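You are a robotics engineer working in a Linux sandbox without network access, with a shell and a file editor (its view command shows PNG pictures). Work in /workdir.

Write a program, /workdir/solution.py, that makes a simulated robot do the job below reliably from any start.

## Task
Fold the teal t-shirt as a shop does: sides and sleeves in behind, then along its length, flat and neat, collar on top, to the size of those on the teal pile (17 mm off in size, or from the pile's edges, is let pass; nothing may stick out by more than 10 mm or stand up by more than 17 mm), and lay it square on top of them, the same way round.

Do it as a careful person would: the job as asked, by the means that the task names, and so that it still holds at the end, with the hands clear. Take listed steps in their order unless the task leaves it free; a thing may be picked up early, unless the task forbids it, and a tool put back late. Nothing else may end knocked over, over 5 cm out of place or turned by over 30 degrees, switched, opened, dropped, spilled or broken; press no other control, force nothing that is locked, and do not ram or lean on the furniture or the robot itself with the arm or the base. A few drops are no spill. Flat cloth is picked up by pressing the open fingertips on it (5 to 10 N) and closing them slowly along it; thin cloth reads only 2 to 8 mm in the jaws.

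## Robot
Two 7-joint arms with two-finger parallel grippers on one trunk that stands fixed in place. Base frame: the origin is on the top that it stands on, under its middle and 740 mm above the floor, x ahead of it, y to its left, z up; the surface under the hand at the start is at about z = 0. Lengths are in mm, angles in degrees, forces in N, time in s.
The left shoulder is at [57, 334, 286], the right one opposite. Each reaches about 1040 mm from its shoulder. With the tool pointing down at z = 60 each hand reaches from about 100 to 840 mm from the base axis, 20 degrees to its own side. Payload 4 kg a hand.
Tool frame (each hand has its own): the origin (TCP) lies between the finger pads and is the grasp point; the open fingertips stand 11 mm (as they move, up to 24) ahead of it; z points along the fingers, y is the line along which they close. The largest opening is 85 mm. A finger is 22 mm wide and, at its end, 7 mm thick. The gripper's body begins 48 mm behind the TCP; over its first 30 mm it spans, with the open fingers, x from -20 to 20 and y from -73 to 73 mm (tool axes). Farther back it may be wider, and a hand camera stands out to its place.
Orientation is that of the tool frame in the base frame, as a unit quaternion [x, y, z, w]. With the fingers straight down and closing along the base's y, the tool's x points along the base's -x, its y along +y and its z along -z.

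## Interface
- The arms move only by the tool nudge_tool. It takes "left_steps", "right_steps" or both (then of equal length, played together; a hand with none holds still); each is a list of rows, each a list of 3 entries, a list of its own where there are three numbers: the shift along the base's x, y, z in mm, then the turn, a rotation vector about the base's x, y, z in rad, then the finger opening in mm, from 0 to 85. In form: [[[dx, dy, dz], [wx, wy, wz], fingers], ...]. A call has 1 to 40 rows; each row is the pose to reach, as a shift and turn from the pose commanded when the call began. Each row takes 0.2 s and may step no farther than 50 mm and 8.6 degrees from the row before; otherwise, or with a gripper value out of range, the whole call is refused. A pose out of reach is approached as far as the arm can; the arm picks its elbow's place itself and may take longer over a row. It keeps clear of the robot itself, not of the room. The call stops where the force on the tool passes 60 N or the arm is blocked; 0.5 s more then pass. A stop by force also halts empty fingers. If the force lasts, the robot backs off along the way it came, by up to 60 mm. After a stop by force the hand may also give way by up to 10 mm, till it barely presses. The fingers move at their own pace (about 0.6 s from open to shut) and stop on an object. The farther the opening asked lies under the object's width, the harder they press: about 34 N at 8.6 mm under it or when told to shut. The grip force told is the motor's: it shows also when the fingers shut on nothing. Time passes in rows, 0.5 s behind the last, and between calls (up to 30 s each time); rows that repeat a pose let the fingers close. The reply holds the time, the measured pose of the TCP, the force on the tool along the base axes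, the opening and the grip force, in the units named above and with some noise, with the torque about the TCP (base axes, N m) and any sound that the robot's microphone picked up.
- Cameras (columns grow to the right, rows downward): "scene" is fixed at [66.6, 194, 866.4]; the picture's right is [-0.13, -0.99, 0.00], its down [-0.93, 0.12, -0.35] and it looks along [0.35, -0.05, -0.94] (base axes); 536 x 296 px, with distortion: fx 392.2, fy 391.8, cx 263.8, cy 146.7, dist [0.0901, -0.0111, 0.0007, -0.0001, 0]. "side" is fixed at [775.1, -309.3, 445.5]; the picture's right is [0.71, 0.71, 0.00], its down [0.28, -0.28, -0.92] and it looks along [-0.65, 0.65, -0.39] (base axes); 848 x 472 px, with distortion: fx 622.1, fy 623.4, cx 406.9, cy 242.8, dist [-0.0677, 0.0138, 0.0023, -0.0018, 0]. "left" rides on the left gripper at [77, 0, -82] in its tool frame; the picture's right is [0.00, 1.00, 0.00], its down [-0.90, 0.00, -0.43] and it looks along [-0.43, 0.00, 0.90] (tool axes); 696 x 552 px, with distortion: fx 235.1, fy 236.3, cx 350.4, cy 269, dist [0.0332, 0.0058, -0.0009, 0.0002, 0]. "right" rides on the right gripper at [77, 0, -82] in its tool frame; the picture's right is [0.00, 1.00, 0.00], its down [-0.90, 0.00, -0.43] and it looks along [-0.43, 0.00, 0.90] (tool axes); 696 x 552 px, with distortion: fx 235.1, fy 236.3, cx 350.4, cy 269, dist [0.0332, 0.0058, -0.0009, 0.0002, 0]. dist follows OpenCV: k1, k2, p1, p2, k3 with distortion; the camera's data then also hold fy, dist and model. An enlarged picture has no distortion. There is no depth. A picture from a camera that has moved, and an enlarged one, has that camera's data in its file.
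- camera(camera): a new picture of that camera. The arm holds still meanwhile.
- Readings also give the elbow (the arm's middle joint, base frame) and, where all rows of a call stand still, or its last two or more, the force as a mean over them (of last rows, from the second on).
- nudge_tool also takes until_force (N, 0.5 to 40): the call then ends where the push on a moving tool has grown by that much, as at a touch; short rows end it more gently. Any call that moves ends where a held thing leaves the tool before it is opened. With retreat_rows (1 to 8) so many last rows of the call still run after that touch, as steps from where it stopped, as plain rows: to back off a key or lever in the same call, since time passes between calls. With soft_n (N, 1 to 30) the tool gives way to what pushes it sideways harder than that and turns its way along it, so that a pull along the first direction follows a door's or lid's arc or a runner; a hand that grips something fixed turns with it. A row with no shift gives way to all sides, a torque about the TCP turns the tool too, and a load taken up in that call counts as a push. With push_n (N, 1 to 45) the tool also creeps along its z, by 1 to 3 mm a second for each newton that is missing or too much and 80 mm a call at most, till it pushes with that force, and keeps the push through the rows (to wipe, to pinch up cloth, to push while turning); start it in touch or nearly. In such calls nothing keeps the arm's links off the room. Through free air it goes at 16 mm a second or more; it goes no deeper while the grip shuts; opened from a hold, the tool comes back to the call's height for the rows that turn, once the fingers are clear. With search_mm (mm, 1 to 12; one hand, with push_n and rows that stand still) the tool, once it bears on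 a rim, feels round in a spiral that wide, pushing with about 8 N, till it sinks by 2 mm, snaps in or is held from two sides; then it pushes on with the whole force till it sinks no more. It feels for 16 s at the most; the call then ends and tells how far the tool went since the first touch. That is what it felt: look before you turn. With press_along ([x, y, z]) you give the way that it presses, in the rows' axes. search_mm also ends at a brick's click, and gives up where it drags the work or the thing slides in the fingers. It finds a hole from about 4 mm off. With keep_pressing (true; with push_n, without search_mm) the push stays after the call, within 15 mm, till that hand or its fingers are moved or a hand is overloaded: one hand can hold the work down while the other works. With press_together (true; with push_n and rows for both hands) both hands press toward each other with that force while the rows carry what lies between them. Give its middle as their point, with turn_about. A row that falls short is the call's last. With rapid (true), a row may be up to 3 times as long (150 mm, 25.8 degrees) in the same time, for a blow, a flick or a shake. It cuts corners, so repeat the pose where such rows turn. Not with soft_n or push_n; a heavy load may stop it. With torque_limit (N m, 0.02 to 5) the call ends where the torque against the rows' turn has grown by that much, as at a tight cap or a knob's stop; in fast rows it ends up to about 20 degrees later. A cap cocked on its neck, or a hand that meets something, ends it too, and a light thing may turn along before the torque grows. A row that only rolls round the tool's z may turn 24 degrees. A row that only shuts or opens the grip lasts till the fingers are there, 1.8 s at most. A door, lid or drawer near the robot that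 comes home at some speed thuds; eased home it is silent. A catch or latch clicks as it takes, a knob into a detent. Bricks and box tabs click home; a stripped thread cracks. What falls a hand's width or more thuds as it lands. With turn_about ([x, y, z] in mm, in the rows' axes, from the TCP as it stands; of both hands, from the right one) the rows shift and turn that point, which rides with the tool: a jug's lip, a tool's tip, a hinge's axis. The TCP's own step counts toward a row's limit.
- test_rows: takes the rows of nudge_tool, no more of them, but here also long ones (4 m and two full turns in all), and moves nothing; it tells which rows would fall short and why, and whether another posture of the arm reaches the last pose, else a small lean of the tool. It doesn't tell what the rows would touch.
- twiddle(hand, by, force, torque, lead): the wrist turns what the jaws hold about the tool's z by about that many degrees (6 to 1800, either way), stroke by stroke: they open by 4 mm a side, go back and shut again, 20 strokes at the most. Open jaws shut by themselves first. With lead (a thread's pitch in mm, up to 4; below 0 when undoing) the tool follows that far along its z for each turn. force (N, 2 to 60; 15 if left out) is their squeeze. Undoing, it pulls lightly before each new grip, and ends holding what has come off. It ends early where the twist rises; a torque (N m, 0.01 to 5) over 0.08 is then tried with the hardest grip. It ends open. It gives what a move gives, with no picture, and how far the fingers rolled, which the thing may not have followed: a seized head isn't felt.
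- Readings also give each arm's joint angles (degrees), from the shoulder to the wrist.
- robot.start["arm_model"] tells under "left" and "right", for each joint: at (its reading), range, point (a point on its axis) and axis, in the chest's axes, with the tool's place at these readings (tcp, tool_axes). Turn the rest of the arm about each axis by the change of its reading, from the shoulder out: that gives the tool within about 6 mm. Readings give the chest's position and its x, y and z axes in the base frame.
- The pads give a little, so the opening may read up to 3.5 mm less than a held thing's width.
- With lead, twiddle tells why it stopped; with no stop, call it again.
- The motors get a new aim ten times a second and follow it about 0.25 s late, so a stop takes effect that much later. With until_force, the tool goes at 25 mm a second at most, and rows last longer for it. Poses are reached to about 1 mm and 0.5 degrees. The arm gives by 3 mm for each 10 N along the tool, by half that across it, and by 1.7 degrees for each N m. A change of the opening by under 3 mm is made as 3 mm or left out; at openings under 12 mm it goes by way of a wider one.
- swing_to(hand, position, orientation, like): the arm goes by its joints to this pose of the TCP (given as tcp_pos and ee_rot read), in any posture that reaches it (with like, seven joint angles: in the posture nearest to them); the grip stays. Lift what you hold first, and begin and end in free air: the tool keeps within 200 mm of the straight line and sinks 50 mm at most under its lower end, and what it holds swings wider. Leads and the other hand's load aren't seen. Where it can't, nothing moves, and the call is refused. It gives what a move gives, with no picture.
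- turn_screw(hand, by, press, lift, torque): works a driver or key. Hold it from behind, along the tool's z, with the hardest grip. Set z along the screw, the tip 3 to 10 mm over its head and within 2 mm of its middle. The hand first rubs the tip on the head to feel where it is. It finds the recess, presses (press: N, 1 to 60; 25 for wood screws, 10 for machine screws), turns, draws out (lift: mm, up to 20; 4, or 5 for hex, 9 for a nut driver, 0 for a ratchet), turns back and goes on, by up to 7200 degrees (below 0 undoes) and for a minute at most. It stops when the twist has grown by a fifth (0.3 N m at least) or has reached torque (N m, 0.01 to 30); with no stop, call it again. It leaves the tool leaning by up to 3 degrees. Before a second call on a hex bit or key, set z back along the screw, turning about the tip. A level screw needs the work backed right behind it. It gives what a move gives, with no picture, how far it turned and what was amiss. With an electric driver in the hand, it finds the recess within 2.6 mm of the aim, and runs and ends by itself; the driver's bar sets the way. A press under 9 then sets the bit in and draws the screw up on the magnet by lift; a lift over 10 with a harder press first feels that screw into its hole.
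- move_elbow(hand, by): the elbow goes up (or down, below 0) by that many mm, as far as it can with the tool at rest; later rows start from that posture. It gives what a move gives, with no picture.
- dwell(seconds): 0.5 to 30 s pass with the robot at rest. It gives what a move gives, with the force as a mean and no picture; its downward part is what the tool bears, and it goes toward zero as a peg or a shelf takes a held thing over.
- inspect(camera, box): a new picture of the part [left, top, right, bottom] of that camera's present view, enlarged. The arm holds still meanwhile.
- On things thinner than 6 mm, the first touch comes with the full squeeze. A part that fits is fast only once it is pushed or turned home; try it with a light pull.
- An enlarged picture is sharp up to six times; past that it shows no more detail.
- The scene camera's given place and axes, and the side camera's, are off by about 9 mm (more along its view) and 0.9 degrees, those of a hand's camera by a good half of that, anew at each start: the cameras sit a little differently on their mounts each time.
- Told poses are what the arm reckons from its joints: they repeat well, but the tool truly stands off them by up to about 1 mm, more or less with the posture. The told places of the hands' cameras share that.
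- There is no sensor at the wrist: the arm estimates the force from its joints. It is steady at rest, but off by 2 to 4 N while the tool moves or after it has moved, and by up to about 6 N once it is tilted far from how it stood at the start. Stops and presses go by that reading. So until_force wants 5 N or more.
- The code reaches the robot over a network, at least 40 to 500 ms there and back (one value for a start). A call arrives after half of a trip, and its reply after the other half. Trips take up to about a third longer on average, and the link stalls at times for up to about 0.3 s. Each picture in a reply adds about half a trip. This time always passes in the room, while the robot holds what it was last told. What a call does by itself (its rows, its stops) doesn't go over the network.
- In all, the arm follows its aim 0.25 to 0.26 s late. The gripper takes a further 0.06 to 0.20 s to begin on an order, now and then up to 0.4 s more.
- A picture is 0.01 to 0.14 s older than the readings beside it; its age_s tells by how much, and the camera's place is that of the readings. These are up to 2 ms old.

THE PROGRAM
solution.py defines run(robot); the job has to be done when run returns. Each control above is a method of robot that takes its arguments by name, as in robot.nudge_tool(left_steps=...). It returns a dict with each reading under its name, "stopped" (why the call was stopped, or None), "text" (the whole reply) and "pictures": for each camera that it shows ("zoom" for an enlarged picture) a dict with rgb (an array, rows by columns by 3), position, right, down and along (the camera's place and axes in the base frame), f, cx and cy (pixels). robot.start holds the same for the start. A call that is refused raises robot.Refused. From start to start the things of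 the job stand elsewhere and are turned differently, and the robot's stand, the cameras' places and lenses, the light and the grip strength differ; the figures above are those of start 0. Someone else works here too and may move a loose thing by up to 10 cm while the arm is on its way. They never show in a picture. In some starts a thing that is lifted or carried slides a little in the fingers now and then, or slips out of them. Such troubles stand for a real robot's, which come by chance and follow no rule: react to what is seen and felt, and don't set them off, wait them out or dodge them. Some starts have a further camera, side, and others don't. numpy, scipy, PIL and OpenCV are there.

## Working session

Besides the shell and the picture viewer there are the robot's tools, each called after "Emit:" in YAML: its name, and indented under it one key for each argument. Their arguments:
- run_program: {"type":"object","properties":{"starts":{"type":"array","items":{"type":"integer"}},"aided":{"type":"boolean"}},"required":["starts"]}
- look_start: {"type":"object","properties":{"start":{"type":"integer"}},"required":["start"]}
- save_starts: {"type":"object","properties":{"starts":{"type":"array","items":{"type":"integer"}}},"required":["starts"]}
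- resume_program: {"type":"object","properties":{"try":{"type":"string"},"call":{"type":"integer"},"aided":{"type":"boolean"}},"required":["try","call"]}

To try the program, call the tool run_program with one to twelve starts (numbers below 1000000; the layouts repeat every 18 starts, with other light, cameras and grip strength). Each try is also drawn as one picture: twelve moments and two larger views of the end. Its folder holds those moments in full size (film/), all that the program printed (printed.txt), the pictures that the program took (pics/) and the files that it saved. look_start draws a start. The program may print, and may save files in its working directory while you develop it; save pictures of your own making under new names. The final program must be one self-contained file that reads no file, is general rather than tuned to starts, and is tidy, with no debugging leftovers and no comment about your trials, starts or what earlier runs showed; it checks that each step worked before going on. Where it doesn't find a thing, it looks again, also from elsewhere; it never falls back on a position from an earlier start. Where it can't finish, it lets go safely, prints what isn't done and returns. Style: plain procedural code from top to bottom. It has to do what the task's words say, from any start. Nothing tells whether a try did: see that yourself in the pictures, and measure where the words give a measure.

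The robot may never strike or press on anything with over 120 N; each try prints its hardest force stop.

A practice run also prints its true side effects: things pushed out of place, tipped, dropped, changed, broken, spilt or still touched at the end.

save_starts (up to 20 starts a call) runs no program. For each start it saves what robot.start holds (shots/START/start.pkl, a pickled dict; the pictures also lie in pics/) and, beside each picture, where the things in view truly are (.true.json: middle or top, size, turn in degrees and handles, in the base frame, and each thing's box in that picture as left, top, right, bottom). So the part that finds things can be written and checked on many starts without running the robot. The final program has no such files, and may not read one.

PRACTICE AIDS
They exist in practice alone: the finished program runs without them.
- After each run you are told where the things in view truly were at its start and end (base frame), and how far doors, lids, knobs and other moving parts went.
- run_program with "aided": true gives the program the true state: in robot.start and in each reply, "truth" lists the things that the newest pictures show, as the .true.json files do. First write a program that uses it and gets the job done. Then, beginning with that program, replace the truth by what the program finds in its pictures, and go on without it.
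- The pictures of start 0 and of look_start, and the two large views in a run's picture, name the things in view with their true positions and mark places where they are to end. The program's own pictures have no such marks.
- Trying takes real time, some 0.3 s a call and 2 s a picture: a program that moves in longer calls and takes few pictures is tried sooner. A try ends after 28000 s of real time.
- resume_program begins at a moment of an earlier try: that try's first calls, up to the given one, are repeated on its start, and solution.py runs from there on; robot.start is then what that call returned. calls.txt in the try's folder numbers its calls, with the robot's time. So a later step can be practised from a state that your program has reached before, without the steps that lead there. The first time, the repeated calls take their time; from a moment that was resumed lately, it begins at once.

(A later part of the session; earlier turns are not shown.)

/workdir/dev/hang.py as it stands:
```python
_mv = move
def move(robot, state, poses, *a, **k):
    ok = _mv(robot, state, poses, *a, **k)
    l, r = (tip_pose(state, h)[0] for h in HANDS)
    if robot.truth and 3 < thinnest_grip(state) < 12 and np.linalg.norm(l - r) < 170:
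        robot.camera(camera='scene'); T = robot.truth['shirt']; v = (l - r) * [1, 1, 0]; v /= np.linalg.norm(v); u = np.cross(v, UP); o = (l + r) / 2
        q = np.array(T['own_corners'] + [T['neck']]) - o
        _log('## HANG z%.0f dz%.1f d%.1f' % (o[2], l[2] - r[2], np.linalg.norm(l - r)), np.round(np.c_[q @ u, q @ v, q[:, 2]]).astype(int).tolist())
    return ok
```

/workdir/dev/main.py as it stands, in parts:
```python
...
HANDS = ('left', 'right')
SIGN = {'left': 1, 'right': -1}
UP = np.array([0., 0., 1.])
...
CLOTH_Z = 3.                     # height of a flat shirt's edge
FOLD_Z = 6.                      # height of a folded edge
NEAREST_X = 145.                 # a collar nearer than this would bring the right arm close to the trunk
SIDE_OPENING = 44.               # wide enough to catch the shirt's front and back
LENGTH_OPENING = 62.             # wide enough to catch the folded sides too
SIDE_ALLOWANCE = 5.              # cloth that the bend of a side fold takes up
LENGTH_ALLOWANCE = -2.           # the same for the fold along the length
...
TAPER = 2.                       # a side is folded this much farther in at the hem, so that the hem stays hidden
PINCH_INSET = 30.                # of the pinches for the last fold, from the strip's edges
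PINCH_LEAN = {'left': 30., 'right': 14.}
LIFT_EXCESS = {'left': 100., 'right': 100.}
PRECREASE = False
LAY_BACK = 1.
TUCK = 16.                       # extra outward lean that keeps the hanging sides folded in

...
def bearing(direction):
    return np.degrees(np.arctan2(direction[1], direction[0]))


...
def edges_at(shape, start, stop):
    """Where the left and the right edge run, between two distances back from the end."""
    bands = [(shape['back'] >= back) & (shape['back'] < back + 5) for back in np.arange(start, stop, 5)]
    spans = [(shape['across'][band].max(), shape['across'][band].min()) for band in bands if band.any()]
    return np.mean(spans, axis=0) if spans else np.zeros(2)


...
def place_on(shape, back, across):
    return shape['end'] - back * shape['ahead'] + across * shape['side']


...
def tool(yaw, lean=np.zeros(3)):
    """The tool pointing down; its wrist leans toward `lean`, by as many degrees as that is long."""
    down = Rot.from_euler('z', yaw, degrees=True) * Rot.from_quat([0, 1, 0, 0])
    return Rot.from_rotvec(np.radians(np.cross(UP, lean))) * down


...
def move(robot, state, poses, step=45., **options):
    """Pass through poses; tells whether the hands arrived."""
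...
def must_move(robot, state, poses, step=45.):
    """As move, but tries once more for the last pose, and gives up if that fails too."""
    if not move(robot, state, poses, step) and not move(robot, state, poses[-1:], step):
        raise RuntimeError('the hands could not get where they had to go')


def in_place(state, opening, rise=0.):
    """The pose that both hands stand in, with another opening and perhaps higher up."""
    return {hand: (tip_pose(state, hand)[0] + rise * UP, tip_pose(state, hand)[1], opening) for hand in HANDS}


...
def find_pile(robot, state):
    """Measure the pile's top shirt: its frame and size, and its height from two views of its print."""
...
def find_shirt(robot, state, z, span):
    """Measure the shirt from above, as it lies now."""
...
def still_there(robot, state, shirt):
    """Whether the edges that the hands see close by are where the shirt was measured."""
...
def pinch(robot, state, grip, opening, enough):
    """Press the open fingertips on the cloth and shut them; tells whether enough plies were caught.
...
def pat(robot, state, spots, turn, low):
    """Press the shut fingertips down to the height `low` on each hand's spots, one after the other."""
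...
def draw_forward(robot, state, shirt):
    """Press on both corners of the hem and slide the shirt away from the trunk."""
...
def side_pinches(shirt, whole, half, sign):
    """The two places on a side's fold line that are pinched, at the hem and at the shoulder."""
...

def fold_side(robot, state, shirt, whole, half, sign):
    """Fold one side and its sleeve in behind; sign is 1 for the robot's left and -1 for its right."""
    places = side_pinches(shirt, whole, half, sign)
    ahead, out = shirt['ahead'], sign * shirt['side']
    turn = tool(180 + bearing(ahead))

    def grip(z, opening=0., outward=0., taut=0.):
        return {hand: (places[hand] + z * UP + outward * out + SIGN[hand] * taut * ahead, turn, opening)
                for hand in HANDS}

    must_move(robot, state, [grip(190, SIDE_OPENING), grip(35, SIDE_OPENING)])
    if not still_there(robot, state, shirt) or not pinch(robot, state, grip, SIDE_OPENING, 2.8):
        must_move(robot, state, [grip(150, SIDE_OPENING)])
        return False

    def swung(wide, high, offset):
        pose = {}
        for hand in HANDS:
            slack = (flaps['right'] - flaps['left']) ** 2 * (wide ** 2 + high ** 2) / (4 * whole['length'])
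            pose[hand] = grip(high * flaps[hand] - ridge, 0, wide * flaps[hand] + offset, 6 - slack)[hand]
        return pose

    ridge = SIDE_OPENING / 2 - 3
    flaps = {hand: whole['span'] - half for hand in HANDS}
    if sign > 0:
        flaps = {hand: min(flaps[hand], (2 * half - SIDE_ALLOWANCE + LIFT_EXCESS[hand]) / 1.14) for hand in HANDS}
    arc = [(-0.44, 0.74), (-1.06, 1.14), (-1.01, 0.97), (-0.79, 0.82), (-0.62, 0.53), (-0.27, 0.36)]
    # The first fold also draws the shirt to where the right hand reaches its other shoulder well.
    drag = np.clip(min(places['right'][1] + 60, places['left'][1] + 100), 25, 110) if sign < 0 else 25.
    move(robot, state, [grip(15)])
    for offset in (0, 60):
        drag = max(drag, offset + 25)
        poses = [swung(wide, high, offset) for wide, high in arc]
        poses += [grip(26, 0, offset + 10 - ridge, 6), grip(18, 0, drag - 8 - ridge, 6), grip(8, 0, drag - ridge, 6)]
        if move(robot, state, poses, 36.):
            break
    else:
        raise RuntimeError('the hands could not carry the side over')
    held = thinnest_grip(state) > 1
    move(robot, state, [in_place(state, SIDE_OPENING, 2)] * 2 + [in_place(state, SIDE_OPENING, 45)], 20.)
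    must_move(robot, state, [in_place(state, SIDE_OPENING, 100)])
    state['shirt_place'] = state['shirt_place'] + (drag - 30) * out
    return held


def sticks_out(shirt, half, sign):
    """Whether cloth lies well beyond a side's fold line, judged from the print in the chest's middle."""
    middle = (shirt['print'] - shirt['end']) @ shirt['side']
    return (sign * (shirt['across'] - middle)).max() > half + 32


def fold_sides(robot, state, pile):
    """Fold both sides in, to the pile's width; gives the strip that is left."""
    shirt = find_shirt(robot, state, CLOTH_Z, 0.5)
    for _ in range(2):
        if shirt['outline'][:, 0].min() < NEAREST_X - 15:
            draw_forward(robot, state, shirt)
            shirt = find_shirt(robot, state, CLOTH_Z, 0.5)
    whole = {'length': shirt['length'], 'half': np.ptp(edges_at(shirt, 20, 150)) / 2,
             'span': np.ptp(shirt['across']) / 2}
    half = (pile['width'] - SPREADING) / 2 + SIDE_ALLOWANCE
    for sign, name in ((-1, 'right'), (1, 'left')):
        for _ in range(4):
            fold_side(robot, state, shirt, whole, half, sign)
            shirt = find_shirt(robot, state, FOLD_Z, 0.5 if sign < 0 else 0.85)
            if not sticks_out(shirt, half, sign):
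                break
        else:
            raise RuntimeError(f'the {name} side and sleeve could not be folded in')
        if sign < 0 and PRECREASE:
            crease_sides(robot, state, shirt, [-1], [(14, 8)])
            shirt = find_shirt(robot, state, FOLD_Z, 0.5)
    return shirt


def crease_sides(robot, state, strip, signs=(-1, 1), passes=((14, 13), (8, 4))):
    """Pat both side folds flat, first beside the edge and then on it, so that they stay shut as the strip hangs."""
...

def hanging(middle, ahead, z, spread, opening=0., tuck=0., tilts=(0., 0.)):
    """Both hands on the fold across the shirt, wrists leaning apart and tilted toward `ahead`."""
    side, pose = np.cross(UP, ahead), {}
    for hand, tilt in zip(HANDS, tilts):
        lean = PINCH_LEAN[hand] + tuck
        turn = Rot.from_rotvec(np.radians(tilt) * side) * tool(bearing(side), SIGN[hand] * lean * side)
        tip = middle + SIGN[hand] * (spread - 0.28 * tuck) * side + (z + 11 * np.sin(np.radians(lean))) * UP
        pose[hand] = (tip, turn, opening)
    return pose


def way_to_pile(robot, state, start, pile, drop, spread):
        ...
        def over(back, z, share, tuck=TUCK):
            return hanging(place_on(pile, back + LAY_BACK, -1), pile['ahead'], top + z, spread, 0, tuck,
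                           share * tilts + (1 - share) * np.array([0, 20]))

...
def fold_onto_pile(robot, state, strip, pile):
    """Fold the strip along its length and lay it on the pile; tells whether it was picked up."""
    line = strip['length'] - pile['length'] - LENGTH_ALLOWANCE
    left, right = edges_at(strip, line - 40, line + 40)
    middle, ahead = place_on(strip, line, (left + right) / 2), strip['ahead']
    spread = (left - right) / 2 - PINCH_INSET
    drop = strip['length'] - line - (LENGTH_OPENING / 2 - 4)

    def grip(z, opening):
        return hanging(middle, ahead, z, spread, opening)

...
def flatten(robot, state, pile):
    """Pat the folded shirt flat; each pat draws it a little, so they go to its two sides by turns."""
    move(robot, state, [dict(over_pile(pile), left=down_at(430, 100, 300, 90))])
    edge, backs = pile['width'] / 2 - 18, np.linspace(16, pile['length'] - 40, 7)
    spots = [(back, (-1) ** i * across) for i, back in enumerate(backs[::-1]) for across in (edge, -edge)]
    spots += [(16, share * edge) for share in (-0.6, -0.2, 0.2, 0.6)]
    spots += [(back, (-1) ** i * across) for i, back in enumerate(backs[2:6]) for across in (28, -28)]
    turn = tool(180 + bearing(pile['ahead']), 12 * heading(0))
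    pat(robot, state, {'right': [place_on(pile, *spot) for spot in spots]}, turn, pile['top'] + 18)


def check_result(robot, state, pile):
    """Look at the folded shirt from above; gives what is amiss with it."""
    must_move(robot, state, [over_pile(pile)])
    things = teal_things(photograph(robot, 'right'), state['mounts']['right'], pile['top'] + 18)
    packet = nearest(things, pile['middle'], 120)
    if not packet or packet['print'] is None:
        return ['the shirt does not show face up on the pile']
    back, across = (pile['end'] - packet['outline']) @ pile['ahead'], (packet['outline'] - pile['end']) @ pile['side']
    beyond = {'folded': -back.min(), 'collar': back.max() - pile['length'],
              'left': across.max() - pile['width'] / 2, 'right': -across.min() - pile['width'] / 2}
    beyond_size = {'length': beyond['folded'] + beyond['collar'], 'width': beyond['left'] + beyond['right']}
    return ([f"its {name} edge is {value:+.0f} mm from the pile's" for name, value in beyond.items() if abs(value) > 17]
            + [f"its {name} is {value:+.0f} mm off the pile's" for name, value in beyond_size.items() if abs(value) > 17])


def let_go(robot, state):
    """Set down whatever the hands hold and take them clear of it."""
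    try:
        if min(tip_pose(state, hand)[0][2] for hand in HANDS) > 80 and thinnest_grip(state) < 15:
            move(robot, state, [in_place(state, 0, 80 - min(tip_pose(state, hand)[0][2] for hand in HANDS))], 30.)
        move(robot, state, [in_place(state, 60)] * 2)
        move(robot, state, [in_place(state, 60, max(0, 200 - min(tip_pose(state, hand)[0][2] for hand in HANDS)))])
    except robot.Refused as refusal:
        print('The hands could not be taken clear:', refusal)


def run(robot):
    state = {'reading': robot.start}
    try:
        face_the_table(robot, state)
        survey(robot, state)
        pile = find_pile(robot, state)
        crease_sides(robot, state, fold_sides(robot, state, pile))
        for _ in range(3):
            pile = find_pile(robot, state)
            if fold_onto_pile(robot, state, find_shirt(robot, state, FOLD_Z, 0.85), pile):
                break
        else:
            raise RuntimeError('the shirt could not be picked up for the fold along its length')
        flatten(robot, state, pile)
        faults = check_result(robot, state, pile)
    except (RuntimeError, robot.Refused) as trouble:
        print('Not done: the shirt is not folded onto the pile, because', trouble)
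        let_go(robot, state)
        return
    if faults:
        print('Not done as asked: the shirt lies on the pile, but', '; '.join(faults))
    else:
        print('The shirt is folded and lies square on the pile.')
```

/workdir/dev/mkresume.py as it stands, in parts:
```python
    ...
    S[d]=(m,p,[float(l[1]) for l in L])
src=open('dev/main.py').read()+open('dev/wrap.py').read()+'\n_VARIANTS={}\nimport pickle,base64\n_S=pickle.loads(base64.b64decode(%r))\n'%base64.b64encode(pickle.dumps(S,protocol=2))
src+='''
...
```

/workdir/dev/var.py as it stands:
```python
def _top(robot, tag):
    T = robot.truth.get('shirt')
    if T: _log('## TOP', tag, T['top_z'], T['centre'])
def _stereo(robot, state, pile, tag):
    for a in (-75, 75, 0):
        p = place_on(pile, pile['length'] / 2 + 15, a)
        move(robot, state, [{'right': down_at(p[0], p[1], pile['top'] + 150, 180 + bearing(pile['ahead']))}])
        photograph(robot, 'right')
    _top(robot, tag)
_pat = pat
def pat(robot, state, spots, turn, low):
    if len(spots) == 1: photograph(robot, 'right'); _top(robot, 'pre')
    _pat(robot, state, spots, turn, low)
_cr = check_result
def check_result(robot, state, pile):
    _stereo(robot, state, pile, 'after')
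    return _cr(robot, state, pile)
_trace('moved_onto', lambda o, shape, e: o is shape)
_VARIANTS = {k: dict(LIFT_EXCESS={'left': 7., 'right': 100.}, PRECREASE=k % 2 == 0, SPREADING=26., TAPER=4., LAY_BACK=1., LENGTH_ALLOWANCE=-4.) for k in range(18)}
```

Emit:
run_program:
  starts: [3240,3241,3242,3243,3244,3245,3246,3247,3254,3255,3256,3257]
  aided: true

```text
start 3240: the program ran to its end; ended at 287 s after 114 calls; force stops 0; side effects: none; picture: runs/025_start3240/film.png
truly, at the start (base frame, mm): teal t-shirt middle [371.0, 119.0, 2.0], its own corners (two of the hem, then the upper outer ends) [[597.0, -55.0, 2.0], [608.0, 278.0, 2.0], [264.0, 375.0, 3.0], [248.0, -129.0, 3.0]], the middle of its top edge [168.0, 126.0, 2.0], 100% lying open; folded teal t-shirt middle [419.0, -300.0, 31.0], turned 110.0 degrees; folded teal t-shirt middle [406.0, -299.0, 10.0], turned 107.0 degrees
truly, at the end (base frame, mm): teal t-shirt middle [425.0, -294.0, 53.0], its own corners (two of the hem, then the upper outer ends) [[334.0, -325.0, 55.0], [324.0, -320.0, 57.0], [389.0, -358.0, 55.0], [370.0, -304.0, 53.0]], the middle of its top edge [322.0, -324.0, 59.0], 26% lying open; folded teal t-shirt middle [419.0, -300.0, 31.0], turned 110.0 degrees; folded teal t-shirt middle [406.0, -299.0, 10.0], turned 107.0 degrees
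The shirt is folded and lies square on the pile.

start 3241: the program ran to its end; ended at 262 s after 113 calls; force stops 0; side effects: none; picture: runs/025_start3241/film.png
truly, at the start (base frame, mm): teal t-shirt middle [301.0, 131.0, 2.0], its own corners (two of the hem, then the upper outer ends) [[541.0, -24.0, 2.0], [524.0, 308.0, 2.0], [174.0, 377.0, 3.0], [199.0, -127.0, 3.0]], the middle of its top edge [98.0, 120.0, 2.0], 100% lying open; folded teal t-shirt middle [351.0, -311.0, 31.0], turned 80.0 degrees; folded teal t-shirt middle [343.0, -297.0, 10.0], turned 77.0 degrees
truly, at the end (base frame, mm): teal t-shirt middle [360.0, -316.0, 53.0], its own corners (two of the hem, then the upper outer ends) [[249.0, -319.0, 47.0], [265.0, -284.0, 58.0], [303.0, -347.0, 57.0], [314.0, -285.0, 61.0]], the middle of its top edge [258.0, -305.0, 53.0], 28% lying open; folded teal t-shirt middle [351.0, -311.0, 31.0], turned 80.0 degrees; folded teal t-shirt middle [343.0, -297.0, 10.0], turned 77.0 degrees
The shirt is folded and lies square on the pile.

start 3242: the program ran to its end; ended at 309 s after 120 calls; force stops 0; side effects: none; picture: runs/025_start3242/film.png
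truly, at the start (base frame, mm): teal t-shirt middle [339.0, 79.0, 2.0], its own corners (two of the hem, then the upper outer ends) [[542.0, -121.0, 2.0], [593.0, 208.0, 2.0], [265.0, 346.0, 3.0], [187.0, -153.0, 3.0]], the middle of its top edge [138.0, 110.0, 2.0], 100% lying open; folded teal t-shirt middle [336.0, -401.0, 31.0], turned 86.0 degrees; folded teal t-shirt middle [326.0, -388.0, 10.0], turned 84.0 degrees
truly, at the end (base frame, mm): teal t-shirt middle [347.0, -401.0, 53.0], its own corners (two of the hem, then the upper outer ends) [[253.0, -389.0, 54.0], [249.0, -379.0, 54.0], [297.0, -457.0, 58.0], [295.0, -384.0, 56.0]], the middle of its top edge [239.0, -386.0, 50.0], 26% lying open; folded teal t-shirt middle [336.0, -401.0, 31.0], turned 86.0 degrees; folded teal t-shirt middle [326.0, -388.0, 10.0], turned 84.0 degrees
The shirt is folded and lies square on the pile.

start 3243: the program ran to its end; ended at 286 s after 107 calls; force stops 0; side effects: none; picture: runs/025_start3243/film.png
truly, at the start (base frame, mm): teal t-shirt middle [387.0, 34.0, 2.0], its own corners (two of the hem, then the upper outer ends) [[614.0, -139.0, 2.0], [623.0, 194.0, 2.0], [279.0, 289.0, 3.0], [266.0, -215.0, 3.0]], the middle of its top edge [184.0, 39.0, 2.0], 100% lying open; folded teal t-shirt middle [342.0, -345.0, 31.0], turned 117.0 degrees; folded teal t-shirt middle [330.0, -340.0, 10.0], turned 115.0 degrees
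truly, at the end (base frame, mm): teal t-shirt middle [353.0, -341.0, 53.0], its own corners (two of the hem, then the upper outer ends) [[280.0, -396.0, 46.0], [258.0, -380.0, 52.0], [339.0, -411.0, 61.0], [315.0, -369.0, 56.0]], the middle of its top edge [253.0, -383.0, 56.0], 27% lying open; folded teal t-shirt middle [342.0, -345.0, 31.0], turned 117.0 degrees; folded teal t-shirt middle [330.0, -340.0, 10.0], turned 115.0 degrees
The shirt is folded and lies square on the pile.

start 3244: the program ran to its end; ended at 296 s after 120 calls; force stops 0; side effects: none; picture: runs/025_start3244/film.png
truly, at the start (base frame, mm): teal t-shirt middle [322.0, 59.0, 2.0], its own corners (two of the hem, then the upper outer ends) [[537.0, -128.0, 2.0], [568.0, 203.0, 2.0], [232.0, 321.0, 3.0], [184.0, -181.0, 3.0]], the middle of its top edge [120.0, 79.0, 2.0], 100% lying open; folded teal t-shirt middle [312.0, -357.0, 31.0], turned 65.0 degrees; folded teal t-shirt middle [308.0, -351.0, 10.0], turned 62.0 degrees
truly, at the end (base frame, mm): teal t-shirt middle [322.0, -364.0, 53.0], its own corners (two of the hem, then the upper outer ends) [[232.0, -319.0, 56.0], [235.0, -302.0, 53.0], [254.0, -398.0, 57.0], [296.0, -318.0, 50.0]], the middle of its top edge [223.0, -327.0, 57.0], 27% lying open; folded teal t-shirt middle [312.0, -357.0, 31.0], turned 65.0 degrees; folded teal t-shirt middle [308.0, -351.0, 10.0], turned 62.0 degrees
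The shirt is folded and lies square on the pile.

start 3245: the program ran to its end; ended at 276 s after 113 calls; force stops 0; side effects: none; picture: runs/025_start3245/film.png
truly, at the start (base frame, mm): teal t-shirt middle [324.0, 143.0, 2.0], its own corners (two of the hem, then the upper outer ends) [[560.0, -17.0, 2.0], [550.0, 316.0, 2.0], [202.0, 391.0, 3.0], [219.0, -113.0, 2.0]], the middle of its top edge [121.0, 136.0, 2.0], 100% lying open; folded teal t-shirt middle [417.0, -292.0, 31.0], turned 85.0 degrees; folded teal t-shirt middle [408.0, -279.0, 10.0], turned 82.0 degrees
truly, at the end (base frame, mm): teal t-shirt middle [426.0, -293.0, 53.0], its own corners (two of the hem, then the upper outer ends) [[310.0, -326.0, 44.0], [332.0, -271.0, 59.0], [359.0, -329.0, 60.0], [378.0, -256.0, 53.0]], the middle of its top edge [322.0, -279.0, 58.0], 28% lying open; folded teal t-shirt middle [417.0, -292.0, 31.0], turned 85.0 degrees; folded teal t-shirt middle [408.0, -279.0, 10.0], turned 82.0 degrees
The shirt is folded and lies square on the pile.

start 3246: the program ran to its end; ended at 307 s after 123 calls; force stops 0; side effects: none; picture: runs/025_start3246/film.png
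truly, at the start (base frame, mm): teal t-shirt middle [320.0, 54.0, 2.0], its own corners (two of the hem, then the upper outer ends) [[568.0, -87.0, 2.0], [533.0, 244.0, 2.0], [179.0, 293.0, 3.0], [235.0, -208.0, 2.0]], the middle of its top edge [118.0, 33.0, 2.0], 100% lying open; folded teal t-shirt middle [312.0, -365.0, 31.0], turned 117.0 degrees
truly, at the end (base frame, mm): teal t-shirt middle [319.0, -365.0, 53.0], its own corners (two of the hem, then the upper outer ends) [[233.0, -407.0, 47.0], [221.0, -393.0, 53.0], [307.0, -441.0, 55.0], [248.0, -370.0, 51.0]], the middle of its top edge [227.0, -418.0, 59.0], 27% lying open; folded teal t-shirt middle [312.0, -365.0, 31.0], turned 117.0 degrees; folded teal t-shirt middle [300.0, -360.0, 10.0], turned 114.0 degrees
The shirt is folded and lies square on the pile.

start 3247: the program ran to its end; ended at 300 s after 107 calls; force stops 0; side effects: none; picture: runs/025_start3247/film.png
truly, at the start (base frame, mm): teal t-shirt middle [352.0, 103.0, 2.0], its own corners (two of the hem, then the upper outer ends) [[584.0, -63.0, 2.0], [583.0, 270.0, 2.0], [236.0, 354.0, 3.0], [238.0, -150.0, 3.0]], the middle of its top edge [149.0, 102.0, 2.0], 100% lying open; folded teal t-shirt middle [321.0, -362.0, 31.0], turned 61.0 degrees; folded teal t-shirt middle [318.0, -355.0, 10.0], turned 58.0 degrees
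truly, at the end (base frame, mm): teal t-shirt middle [329.0, -370.0, 54.0], its own corners (two of the hem, then the upper outer ends) [[232.0, -325.0, 53.0], [257.0, -313.0, 51.0], [261.0, -384.0, 55.0], [287.0, -342.0, 49.0]], the middle of its top edge [237.0, -314.0, 60.0], 28% lying open; folded teal t-shirt middle [321.0, -362.0, 31.0], turned 61.0 degrees; folded teal t-shirt middle [318.0, -355.0, 10.0], turned 58.0 degrees
The shirt is folded and lies square on the pile.

start 3254: the program ran to its end; ended at 321 s after 120 calls; force stops 0; side effects: none; picture: runs/025_start3254/film.png
truly, at the start (base frame, mm): teal t-shirt middle [344.0, 73.0, 2.0], its own corners (two of the hem, then the upper outer ends) [[584.0, -81.0, 2.0], [566.0, 251.0, 2.0], [216.0, 318.0, 3.0], [243.0, -185.0, 3.0]], the middle of its top edge [141.0, 62.0, 2.0], 100% lying open; folded teal t-shirt middle [378.0, -401.0, 31.0], turned 122.0 degrees; folded teal t-shirt middle [366.0, -397.0, 10.0], turned 119.0 degrees
truly, at the end (base frame, mm): teal t-shirt middle [384.0, -395.0, 53.0], its own corners (two of the hem, then the upper outer ends) [[308.0, -448.0, 49.0], [295.0, -436.0, 55.0], [370.0, -472.0, 58.0], [340.0, -437.0, 52.0]], the middle of its top edge [286.0, -446.0, 49.0], 27% lying open; folded teal t-shirt middle [378.0, -401.0, 31.0], turned 122.0 degrees; folded teal t-shirt middle [366.0, -397.0, 10.0], turned 119.0 degrees
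The shirt is folded and lies square on the pile.

start 3255: the program ran to its end; ended at 283 s after 107 calls; force stops 0; side effects: none; picture: runs/025_start3255/film.png
truly, at the start (base frame, mm): teal t-shirt middle [386.0, 96.0, 2.0], its own corners (two of the hem, then the upper outer ends) [[623.0, -64.0, 2.0], [612.0, 269.0, 2.0], [264.0, 344.0, 3.0], [279.0, -160.0, 3.0]], the middle of its top edge [183.0, 89.0, 2.0], 100% lying open; folded teal t-shirt middle [390.0, -340.0, 31.0], turned 104.0 degrees; folded teal t-shirt middle [377.0, -341.0, 10.0], turned 101.0 degrees
truly, at the end (base frame, mm): teal t-shirt middle [400.0, -338.0, 53.0], its own corners (two of the hem, then the upper outer ends) [[305.0, -367.0, 52.0], [302.0, -355.0, 52.0], [367.0, -402.0, 57.0], [350.0, -334.0, 54.0]], the middle of its top edge [294.0, -361.0, 53.0], 27% lying open; folded teal t-shirt middle [390.0, -340.0, 31.0], turned 104.0 degrees; folded teal t-shirt middle [377.0, -341.0, 10.0], turned 101.0 degrees
The shirt is folded and lies square on the pile.

start 3256: the program ran to its end; ended at 287 s after 114 calls; force stops 0; side effects: none; picture: runs/025_start3256/film.png
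truly, at the start (base frame, mm): teal t-shirt middle [381.0, 65.0, 2.0], its own corners (two of the hem, then the upper outer ends) [[619.0, -93.0, 2.0], [606.0, 240.0, 2.0], [256.0, 312.0, 3.0], [276.0, -192.0, 3.0]], the middle of its top edge [178.0, 57.0, 2.0], 100% lying open; folded teal t-shirt middle [337.0, -411.0, 31.0], turned 95.0 degrees; folded teal t-shirt middle [323.0, -407.0, 10.0], turned 92.0 degrees
truly, at the end (base frame, mm): teal t-shirt middle [346.0, -409.0, 54.0], its own corners (two of the hem, then the upper outer ends) [[254.0, -425.0, 48.0], [251.0, -403.0, 58.0], [295.0, -469.0, 58.0], [295.0, -415.0, 50.0]], the middle of its top edge [240.0, -419.0, 45.0], 27% lying open; folded teal t-shirt middle [337.0, -411.0, 31.0], turned 95.0 degrees; folded teal t-shirt middle [323.0, -407.0, 10.0], turned 92.0 degrees
The shirt is folded and lies square on the pile.

start 3257: the program ran to its end; ended at 264 s after 113 calls; force stops 0; side effects: none; picture: runs/025_start3257/film.png
truly, at the start (base frame, mm): teal t-shirt middle [322.0, 71.0, 2.0], its own corners (two of the hem, then the upper outer ends) [[509.0, -144.0, 2.0], [586.0, 179.0, 2.0], [269.0, 343.0, 3.0], [152.0, -147.0, 3.0]], the middle of its top edge [125.0, 118.0, 2.0], 100% lying open; folded teal t-shirt middle [326.0, -382.0, 31.0], turned 65.0 degrees; folded teal t-shirt middle [322.0, -376.0, 10.0], turned 63.0 degrees
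truly, at the end (base frame, mm): teal t-shirt middle [333.0, -388.0, 53.0], its own corners (two of the hem, then the upper outer ends) [[234.0, -352.0, 52.0], [248.0, -320.0, 52.0], [263.0, -424.0, 57.0], [298.0, -332.0, 52.0]], the middle of its top edge [233.0, -348.0, 55.0], 27% lying open; folded teal t-shirt middle [326.0, -382.0, 31.0], turned 65.0 degrees; folded teal t-shirt middle [322.0, -376.0, 10.0], turned 63.0 degrees
The shirt is folded and lies square on the pile.
```

```bash
cd /workdir; python3 dev/lines.py 025; python3 dev/extent.py 025; python3 dev/final_view.py /tmp/f025.png 025
```

```text
025 3240   85   88 |   78   90 |   89   85  152  166 |   93   85  162  168 |   97   90  187   11   72
025 3241   81   87 |   84   95 |   92   90  169  174 |   91   95  178  179 |   94  105  199  -10   71
025 3242   82   88 |   82   92 |   88   85  157  166 |   91   87  164  168 |   95   91  187    8   71
025 3243   81   86 |   78   90 |   90   84  162  167 |   93   85  170  171 |   96   90  186    7   72
025 3244   84   89 |   80   92 |   92   86  158  169 |   92   90  163  171 |   95  102  196  -10   70
025 3245   85   88 |   81   90 |   90   86  162  168 |   92   87  169  172 |  106   98  204    5   71
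025 3246   84   88 |   78   90 |   79   88  155  160 |   86   85  162  163 |   96   97  193   -9   71
025 3247   86   87 |   78   91 |   92   86  163  169 |   93   90  167  172 |  104   92  196    1   71
025 3254   84   87 |   78   90 |   94   82  166  170 |   94   85  172  174 |  101   91  192   11   69
025 3255   83   88 |   80   90 |   92   84  165  167 |   95   87  171  171 |   96   95  191    3   72
025 3256   81   87 |   81   92 |   91   87  161  169 |   95   87  169  172 |   91   97  188    0   73
025 3257   84   89 |   80   92 |   91   85  165  169 |   94   86  174  172 |   96   97  193   -8   70
         h1   s1 |   h2   s2 |   sR   sL   wH   wM |   sR   sL   wH   wM |   fR   fL    W neck  top
  3240   115  -119  -108   101   -86   234   187   171   180   186     3     7
  3241   115  -116  -103    95  -104   231   199   179   194   198    -1    -4
  3242   119  -114  -100    99   -88   234   187   174   181   185     1     6
  3243   117  -121  -102    97   -89   238   186   171   182   184     2     5
  3244   118  -119  -103    92  -105   237   196   174   183   195    -0    -7
  3245   117  -117  -105   103  -101   235   204   173   192   203    -0     1
  3246   114  -123  -111    88  -105   237   193   166   179   193    -3    -9
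  3247   114  -120  -108    93  -103   234   196   177   188   195    -5    -5
  3254   116  -121  -103   102   -90   237   192   174   180   192     2     6
  3255   116  -122  -105    98   -93   238   191   172   182   190     5     3
  3256   117  -118  -100    97   -91   235   188   174   181   187     2     3
  3257   117  -124  -105    89  -104   241   193   172   183   191    -0    -7
        fold  tips  neck  left right     L     W    wF    wM    wS    cF    cS
   025   116  -119  -105    96   -96   236   193   173   184   192     0    -0
    sd   1.5   2.8   3.3   4.6   7.2   2.5   5.3   3.0   4.7   5.4   2.5   5.6
```

View /tmp/f025.png

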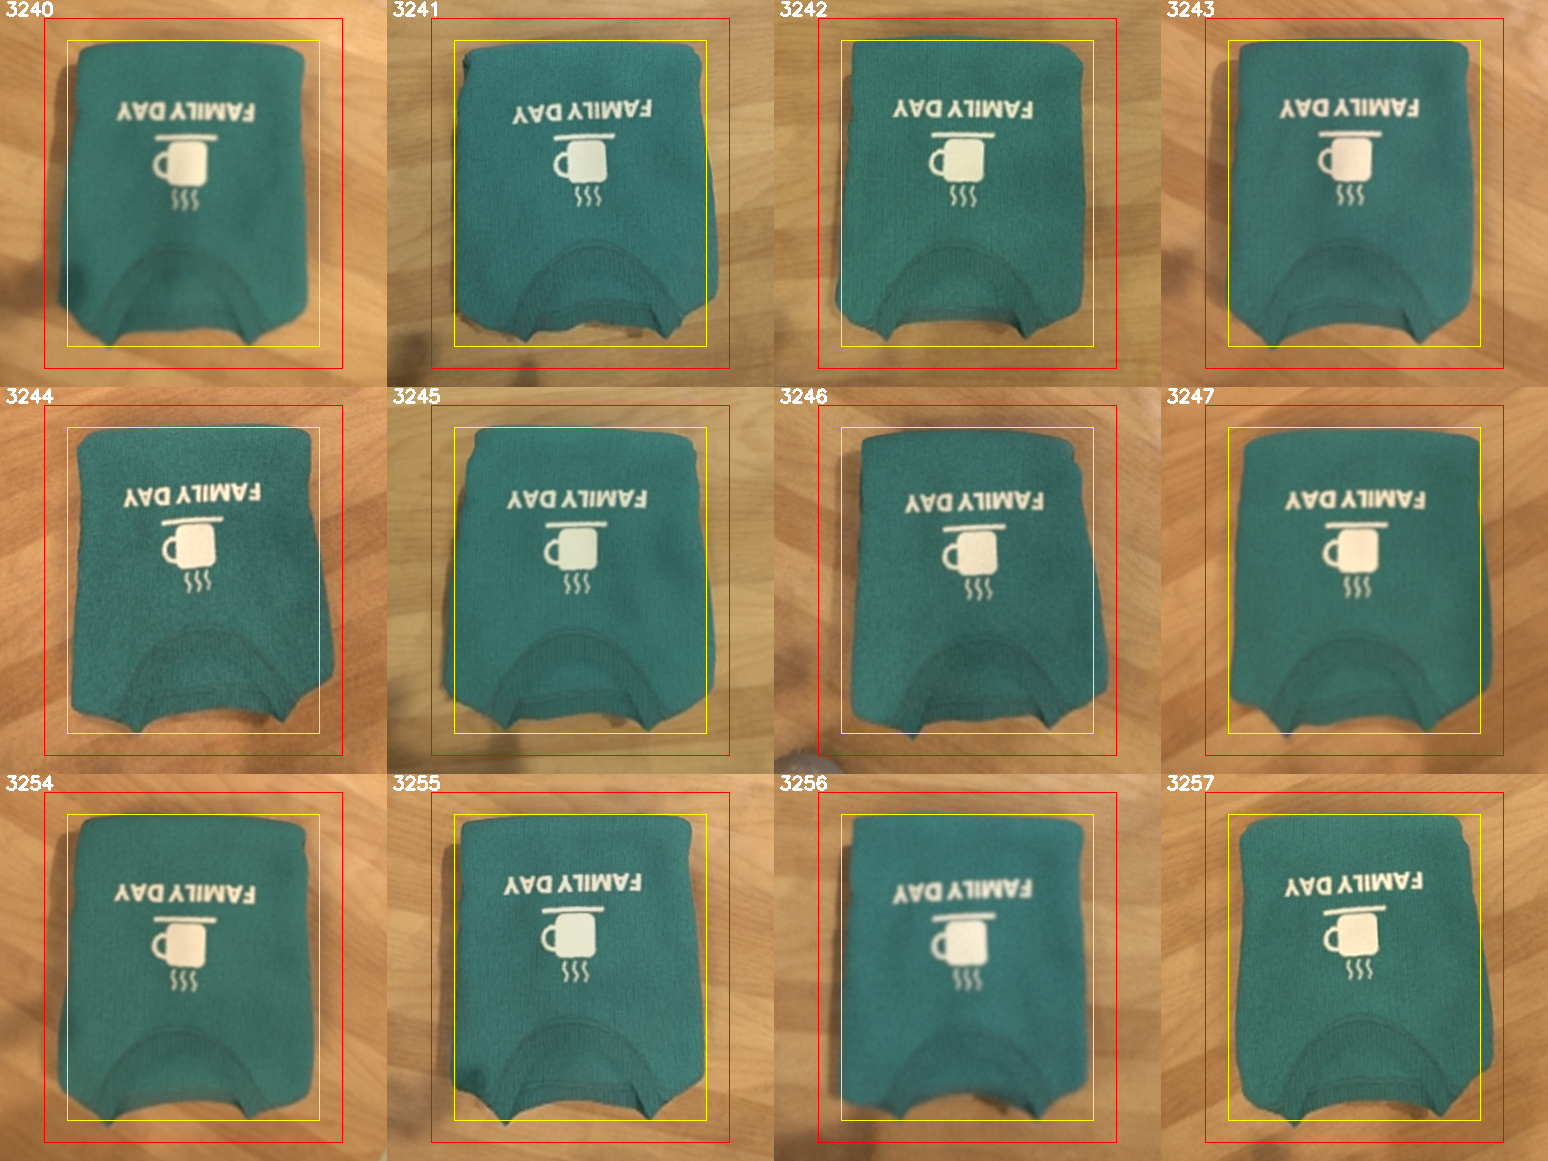

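```bash
cd /workdir; python3 dev/hmap2.py /tmp/h025.png 025 ' -4,-3,-2' 3240 3242 3244 3246 3254 3256 3255
```

```text
(no output)
```

View /tmp/h025.png

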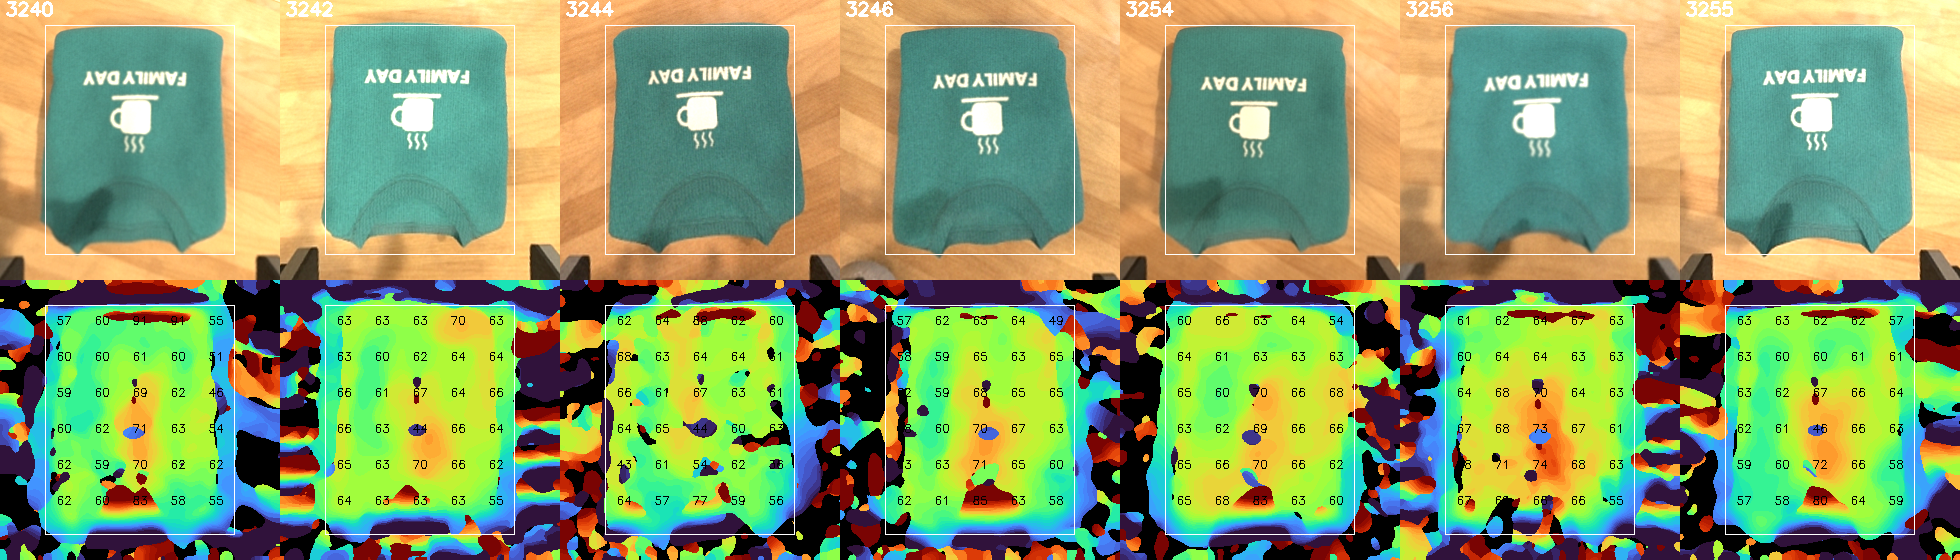

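```bash
cd /workdir; cp dev/main.py dev/main025.py; python3 - <<'E'
s=open('dev/main.py').read()
def swap(a,b,new):
    global s
    i=s.index(a); j=s.index(b,i); s=s[:i]+new+s[j:]
swap("SIDE_ALLOWANCE = 5.","PINCH_INSET = 30.",'''SIDE_SPREADING = 16.             # the strip grows this much wider as it is patted and laid down
LENGTH_SPREADING = 4.            # and its top half this much longer
TAPER = 4.                       # a side is folded this much farther in at the hem, so that the hem stays hidden
''')
s=s.replace("LIFT_EXCESS = {'left': 100., 'right': 100.}\nPRECREASE = False\nLAY_BACK = 1.\n","")
s=s.replace("back + LAY_BACK, -1)","back + 2, -1)")
s=s.replace("line = strip['length'] - pile['length'] - LENGTH_ALLOWANCE","line = strip['length'] - pile['length'] + LENGTH_SPREADING")
swap("def fold_side(","def sticks_out(",'''def fold_side(robot, state, shirt, whole, half, sign):
    """Fold one side and its sleeve in behind; sign is 1 for the robot's left and -1 for its right."""
    places = side_pinches(shirt, whole, half, sign)
    ahead, out = shirt['ahead'], sign * shirt['side']
    turn = tool(180 + bearing(ahead))
    ridge = SIDE_OPENING / 2 - 3
    # Only the sleeve needs the whole swing; at the hem it would pull the first fold open.
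    swing = {'left': (whole['span'] - half) * (0.9 if sign > 0 else 1), 'right': whole['span'] - half}

    def grip(z, opening=0., outward=0., taut=0., wide=0., high=0.):
        return {hand: (places[hand] + (z + high * swing[hand]) * UP + (outward + wide * swing[hand]) * out
                       + SIGN[hand] * taut * ahead, turn, opening) for hand in HANDS}

    must_move(robot, state, [grip(190, SIDE_OPENING), grip(35, SIDE_OPENING)])
    if not still_there(robot, state, shirt) or not pinch(robot, state, grip, SIDE_OPENING, 2.8):
        must_move(robot, state, [grip(150, SIDE_OPENING)])
        return

    arc = [(-0.44, 0.74), (-1.06, 1.14), (-1.01, 0.97), (-0.79, 0.82), (-0.62, 0.53), (-0.27, 0.36)]
    # The first fold also draws the shirt to where the right hand reaches its other shoulder well.
    drag = np.clip(min(places['right'][1] + 60, places['left'][1] + 100), 25, 110) if sign < 0 else 25.
    move(robot, state, [grip(15)])
    for offset in (0, 60):
        drag = max(drag, offset + 25)
        poses = [grip(-ridge, 0, offset, 6, wide, high) for wide, high in arc]
        poses += [grip(26, 0, offset + 10 - ridge, 6), grip(18, 0, drag - 8 - ridge, 6), grip(8, 0, drag - ridge, 6)]
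        if move(robot, state, poses, 36.):
            break
    else:
        raise RuntimeError('the hands could not carry the side over')
    move(robot, state, [in_place(state, SIDE_OPENING, 2)] * 2 + [in_place(state, SIDE_OPENING, 45)], 20.)
    must_move(robot, state, [in_place(state, SIDE_OPENING, 100)])
    state['shirt_place'] = state['shirt_place'] + (drag - 30) * out


''')
swap("def fold_sides(","def hanging(",'''def fold_side_until_in(robot, state, shirt, whole, half, sign):
    """Fold a side, and again if it still shows; gives the shirt as it lies then."""
    for _ in range(4):
        fold_side(robot, state, shirt, whole, half, sign)
        shirt = find_shirt(robot, state, FOLD_Z, 0.5 if sign < 0 else 0.85)
        if not sticks_out(shirt, half, sign):
            return shirt
    raise RuntimeError(f"the {'left' if sign > 0 else 'right'} side and sleeve could not be folded in")


def crease(robot, state, shirt, sign, inset, first):
    """Pat along a side's fold, `inset` from its edge and from `first` behind the hem on, so that it stays shut."""
    spots = []
    for back in np.linspace(first, shirt['length'] - 34, 18):
        left, right = edges_at(shirt, back - 15, back + 15)
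        spots.append(place_on(shirt, back, left - inset if sign > 0 else right + inset))
    pat(robot, state, {'left': spots[:9], 'right': spots[9:]}, tool(180 + bearing(shirt['ahead'])), 1.5)


def fold_sides(robot, state, pile):
    """Fold both sides in, to the pile's width, and crease them."""
    shirt = find_shirt(robot, state, CLOTH_Z, 0.5)
    for _ in range(2):
        if shirt['outline'][:, 0].min() < NEAREST_X - 15:
            draw_forward(robot, state, shirt)
            shirt = find_shirt(robot, state, CLOTH_Z, 0.5)
    whole = {'half': np.ptp(edges_at(shirt, 20, 150)) / 2, 'span': np.ptp(shirt['across']) / 2}
    half = (pile['width'] - SIDE_SPREADING) / 2
    shirt = fold_side_until_in(robot, state, shirt, whole, half, -1)
    crease(robot, state, shirt, -1, 8, 14)
    strip = fold_side_until_in(robot, state, find_shirt(robot, state, FOLD_Z, 0.5), whole, half, 1)
    for inset, first in ((13, 14), (4, 8)):
        for sign in (-1, 1):
            crease(robot, state, strip, sign, inset, first)


''')
s=s.replace("        crease_sides(robot, state, fold_sides(robot, state, pile))\n","        fold_sides(robot, state, pile)\n")
s=s.replace("        pile = find_pile(robot, state)\n        fold_sides(robot, state, pile)\n","        fold_sides(robot, state, find_pile(robot, state))\n")
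s=s.replace("""for across in (28, -28)]
""","""for across in (28, -28)]
    spots += [(back, 0) for back in backs[1:]]
""")
open('dev/main.py','w').write(s)
s=open('dev/var.py').read()
s=s[:s.index('_VARIANTS = ')]
s+="""MID = False
_crease = crease
def crease(robot, state, shirt, sign, inset, first):
    _crease(robot, state, shirt, sign, inset, first)
    if MID and sign > 0 and inset == 13:
        spots = [place_on(shirt, back, np.mean(edges_at(shirt, back - 15, back + 15))) for back in np.linspace(10, 300, 12)]
        pat(robot, state, {'left': spots}, tool(180 + bearing(shirt['ahead'])), 3.)
_VARIANTS = {k: dict(MID=k % 2 == 1, PRECREASE=True) for k in range(18)}
"""
s=s.replace("if len(spots) == 1: photograph","if list(spots) == ['right']: photograph")
open('dev/var.py','w').write(s)
E
grep -n "whole\[" dev/main.py; awk 'length>120' dev/main.py; python3 -m pyflakes dev/main.py; cat dev/main.py dev/wrap.py dev/var.py dev/hang.py > solution.py; python3 -c "import ast;ast.parse(open('solution.py').read())"; sed -n 14,32p dev/main.py
```

```text
453:    hem = left - whole['half'] + sign * (half - TAPER)
468:    swing = {'left': (whole['span'] - half) * (0.9 if sign > 0 else 1), 'right': whole['span'] - half}
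            + [f"its {name} is {value:+.0f} mm off the pile's" for name, value in beyond_size.items() if abs(value) > 17])
SIGN = {'left': 1, 'right': -1}
UP = np.array([0., 0., 1.])
FINGERTIPS = 24.                 # from the TCP to the shut fingertips
AREA = (40, 700, -680, 560)      # the part of the table that is searched: x from, to, y from, to
CLOTH_Z = 3.                     # height of a flat shirt's edge
FOLD_Z = 6.                      # height of a folded edge
NEAREST_X = 145.                 # a collar nearer than this would bring the right arm close to the trunk

SIDE_OPENING = 44.               # wide enough to catch the shirt's front and back
LENGTH_OPENING = 62.             # wide enough to catch the folded sides too
SIDE_SPREADING = 16.             # the strip grows this much wider as it is patted and laid down
LENGTH_SPREADING = 4.            # and its top half this much longer
TAPER = 4.                       # a side is folded this much farther in at the hem, so that the hem stays hidden
PINCH_INSET = 30.                # of the pinches for the last fold, from the strip's edges
PINCH_LEAN = {'left': 30., 'right': 14.}
TUCK = 16.                       # extra outward lean that keeps the hanging sides folded in
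# ---------------------------------------------------------------- seeing
python3.13: No module named pyflakes
```

```bash
cd /workdir; python3 - <<'E'
s=open('dev/main.py').read()
i=s.index("    beyond = {'folded'"); j=s.index("def let_go(")
s=s[:i]+'''    off = {'folded edge': -back.min(), 'collar edge': back.max() - pile['length'],
           'left edge': across.max() - pile['width'] / 2, 'right edge': -across.min() - pile['width'] / 2,
           'length': np.ptp(back) - pile['length'], 'width': np.ptp(across) - pile['width']}
    return [f"its {name} is {value:+.0f} mm off the pile's" for name, value in off.items() if abs(value) > TOLERANCE]


'''+s[j:]
s=s.replace("\nSIDE_OPENING = 44. ","\nTOLERANCE = 17.                  # in size, and from the pile's edges\nSIDE_OPENING = 44. ",1)
open('dev/main.py','w').write(s)
E
awk 'length>120' dev/main.py; cat dev/main.py dev/wrap.py dev/var.py dev/hang.py > solution.py; python3 -c "import ast;ast.parse(open('solution.py').read())"; grep -n "TOLERANCE" dev/main.py
```

```text
22:TOLERANCE = 17.                  # in size, and from the pile's edges
651:    return [f"its {name} is {value:+.0f} mm off the pile's" for name, value in off.items() if abs(value) > TOLERANCE]
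```

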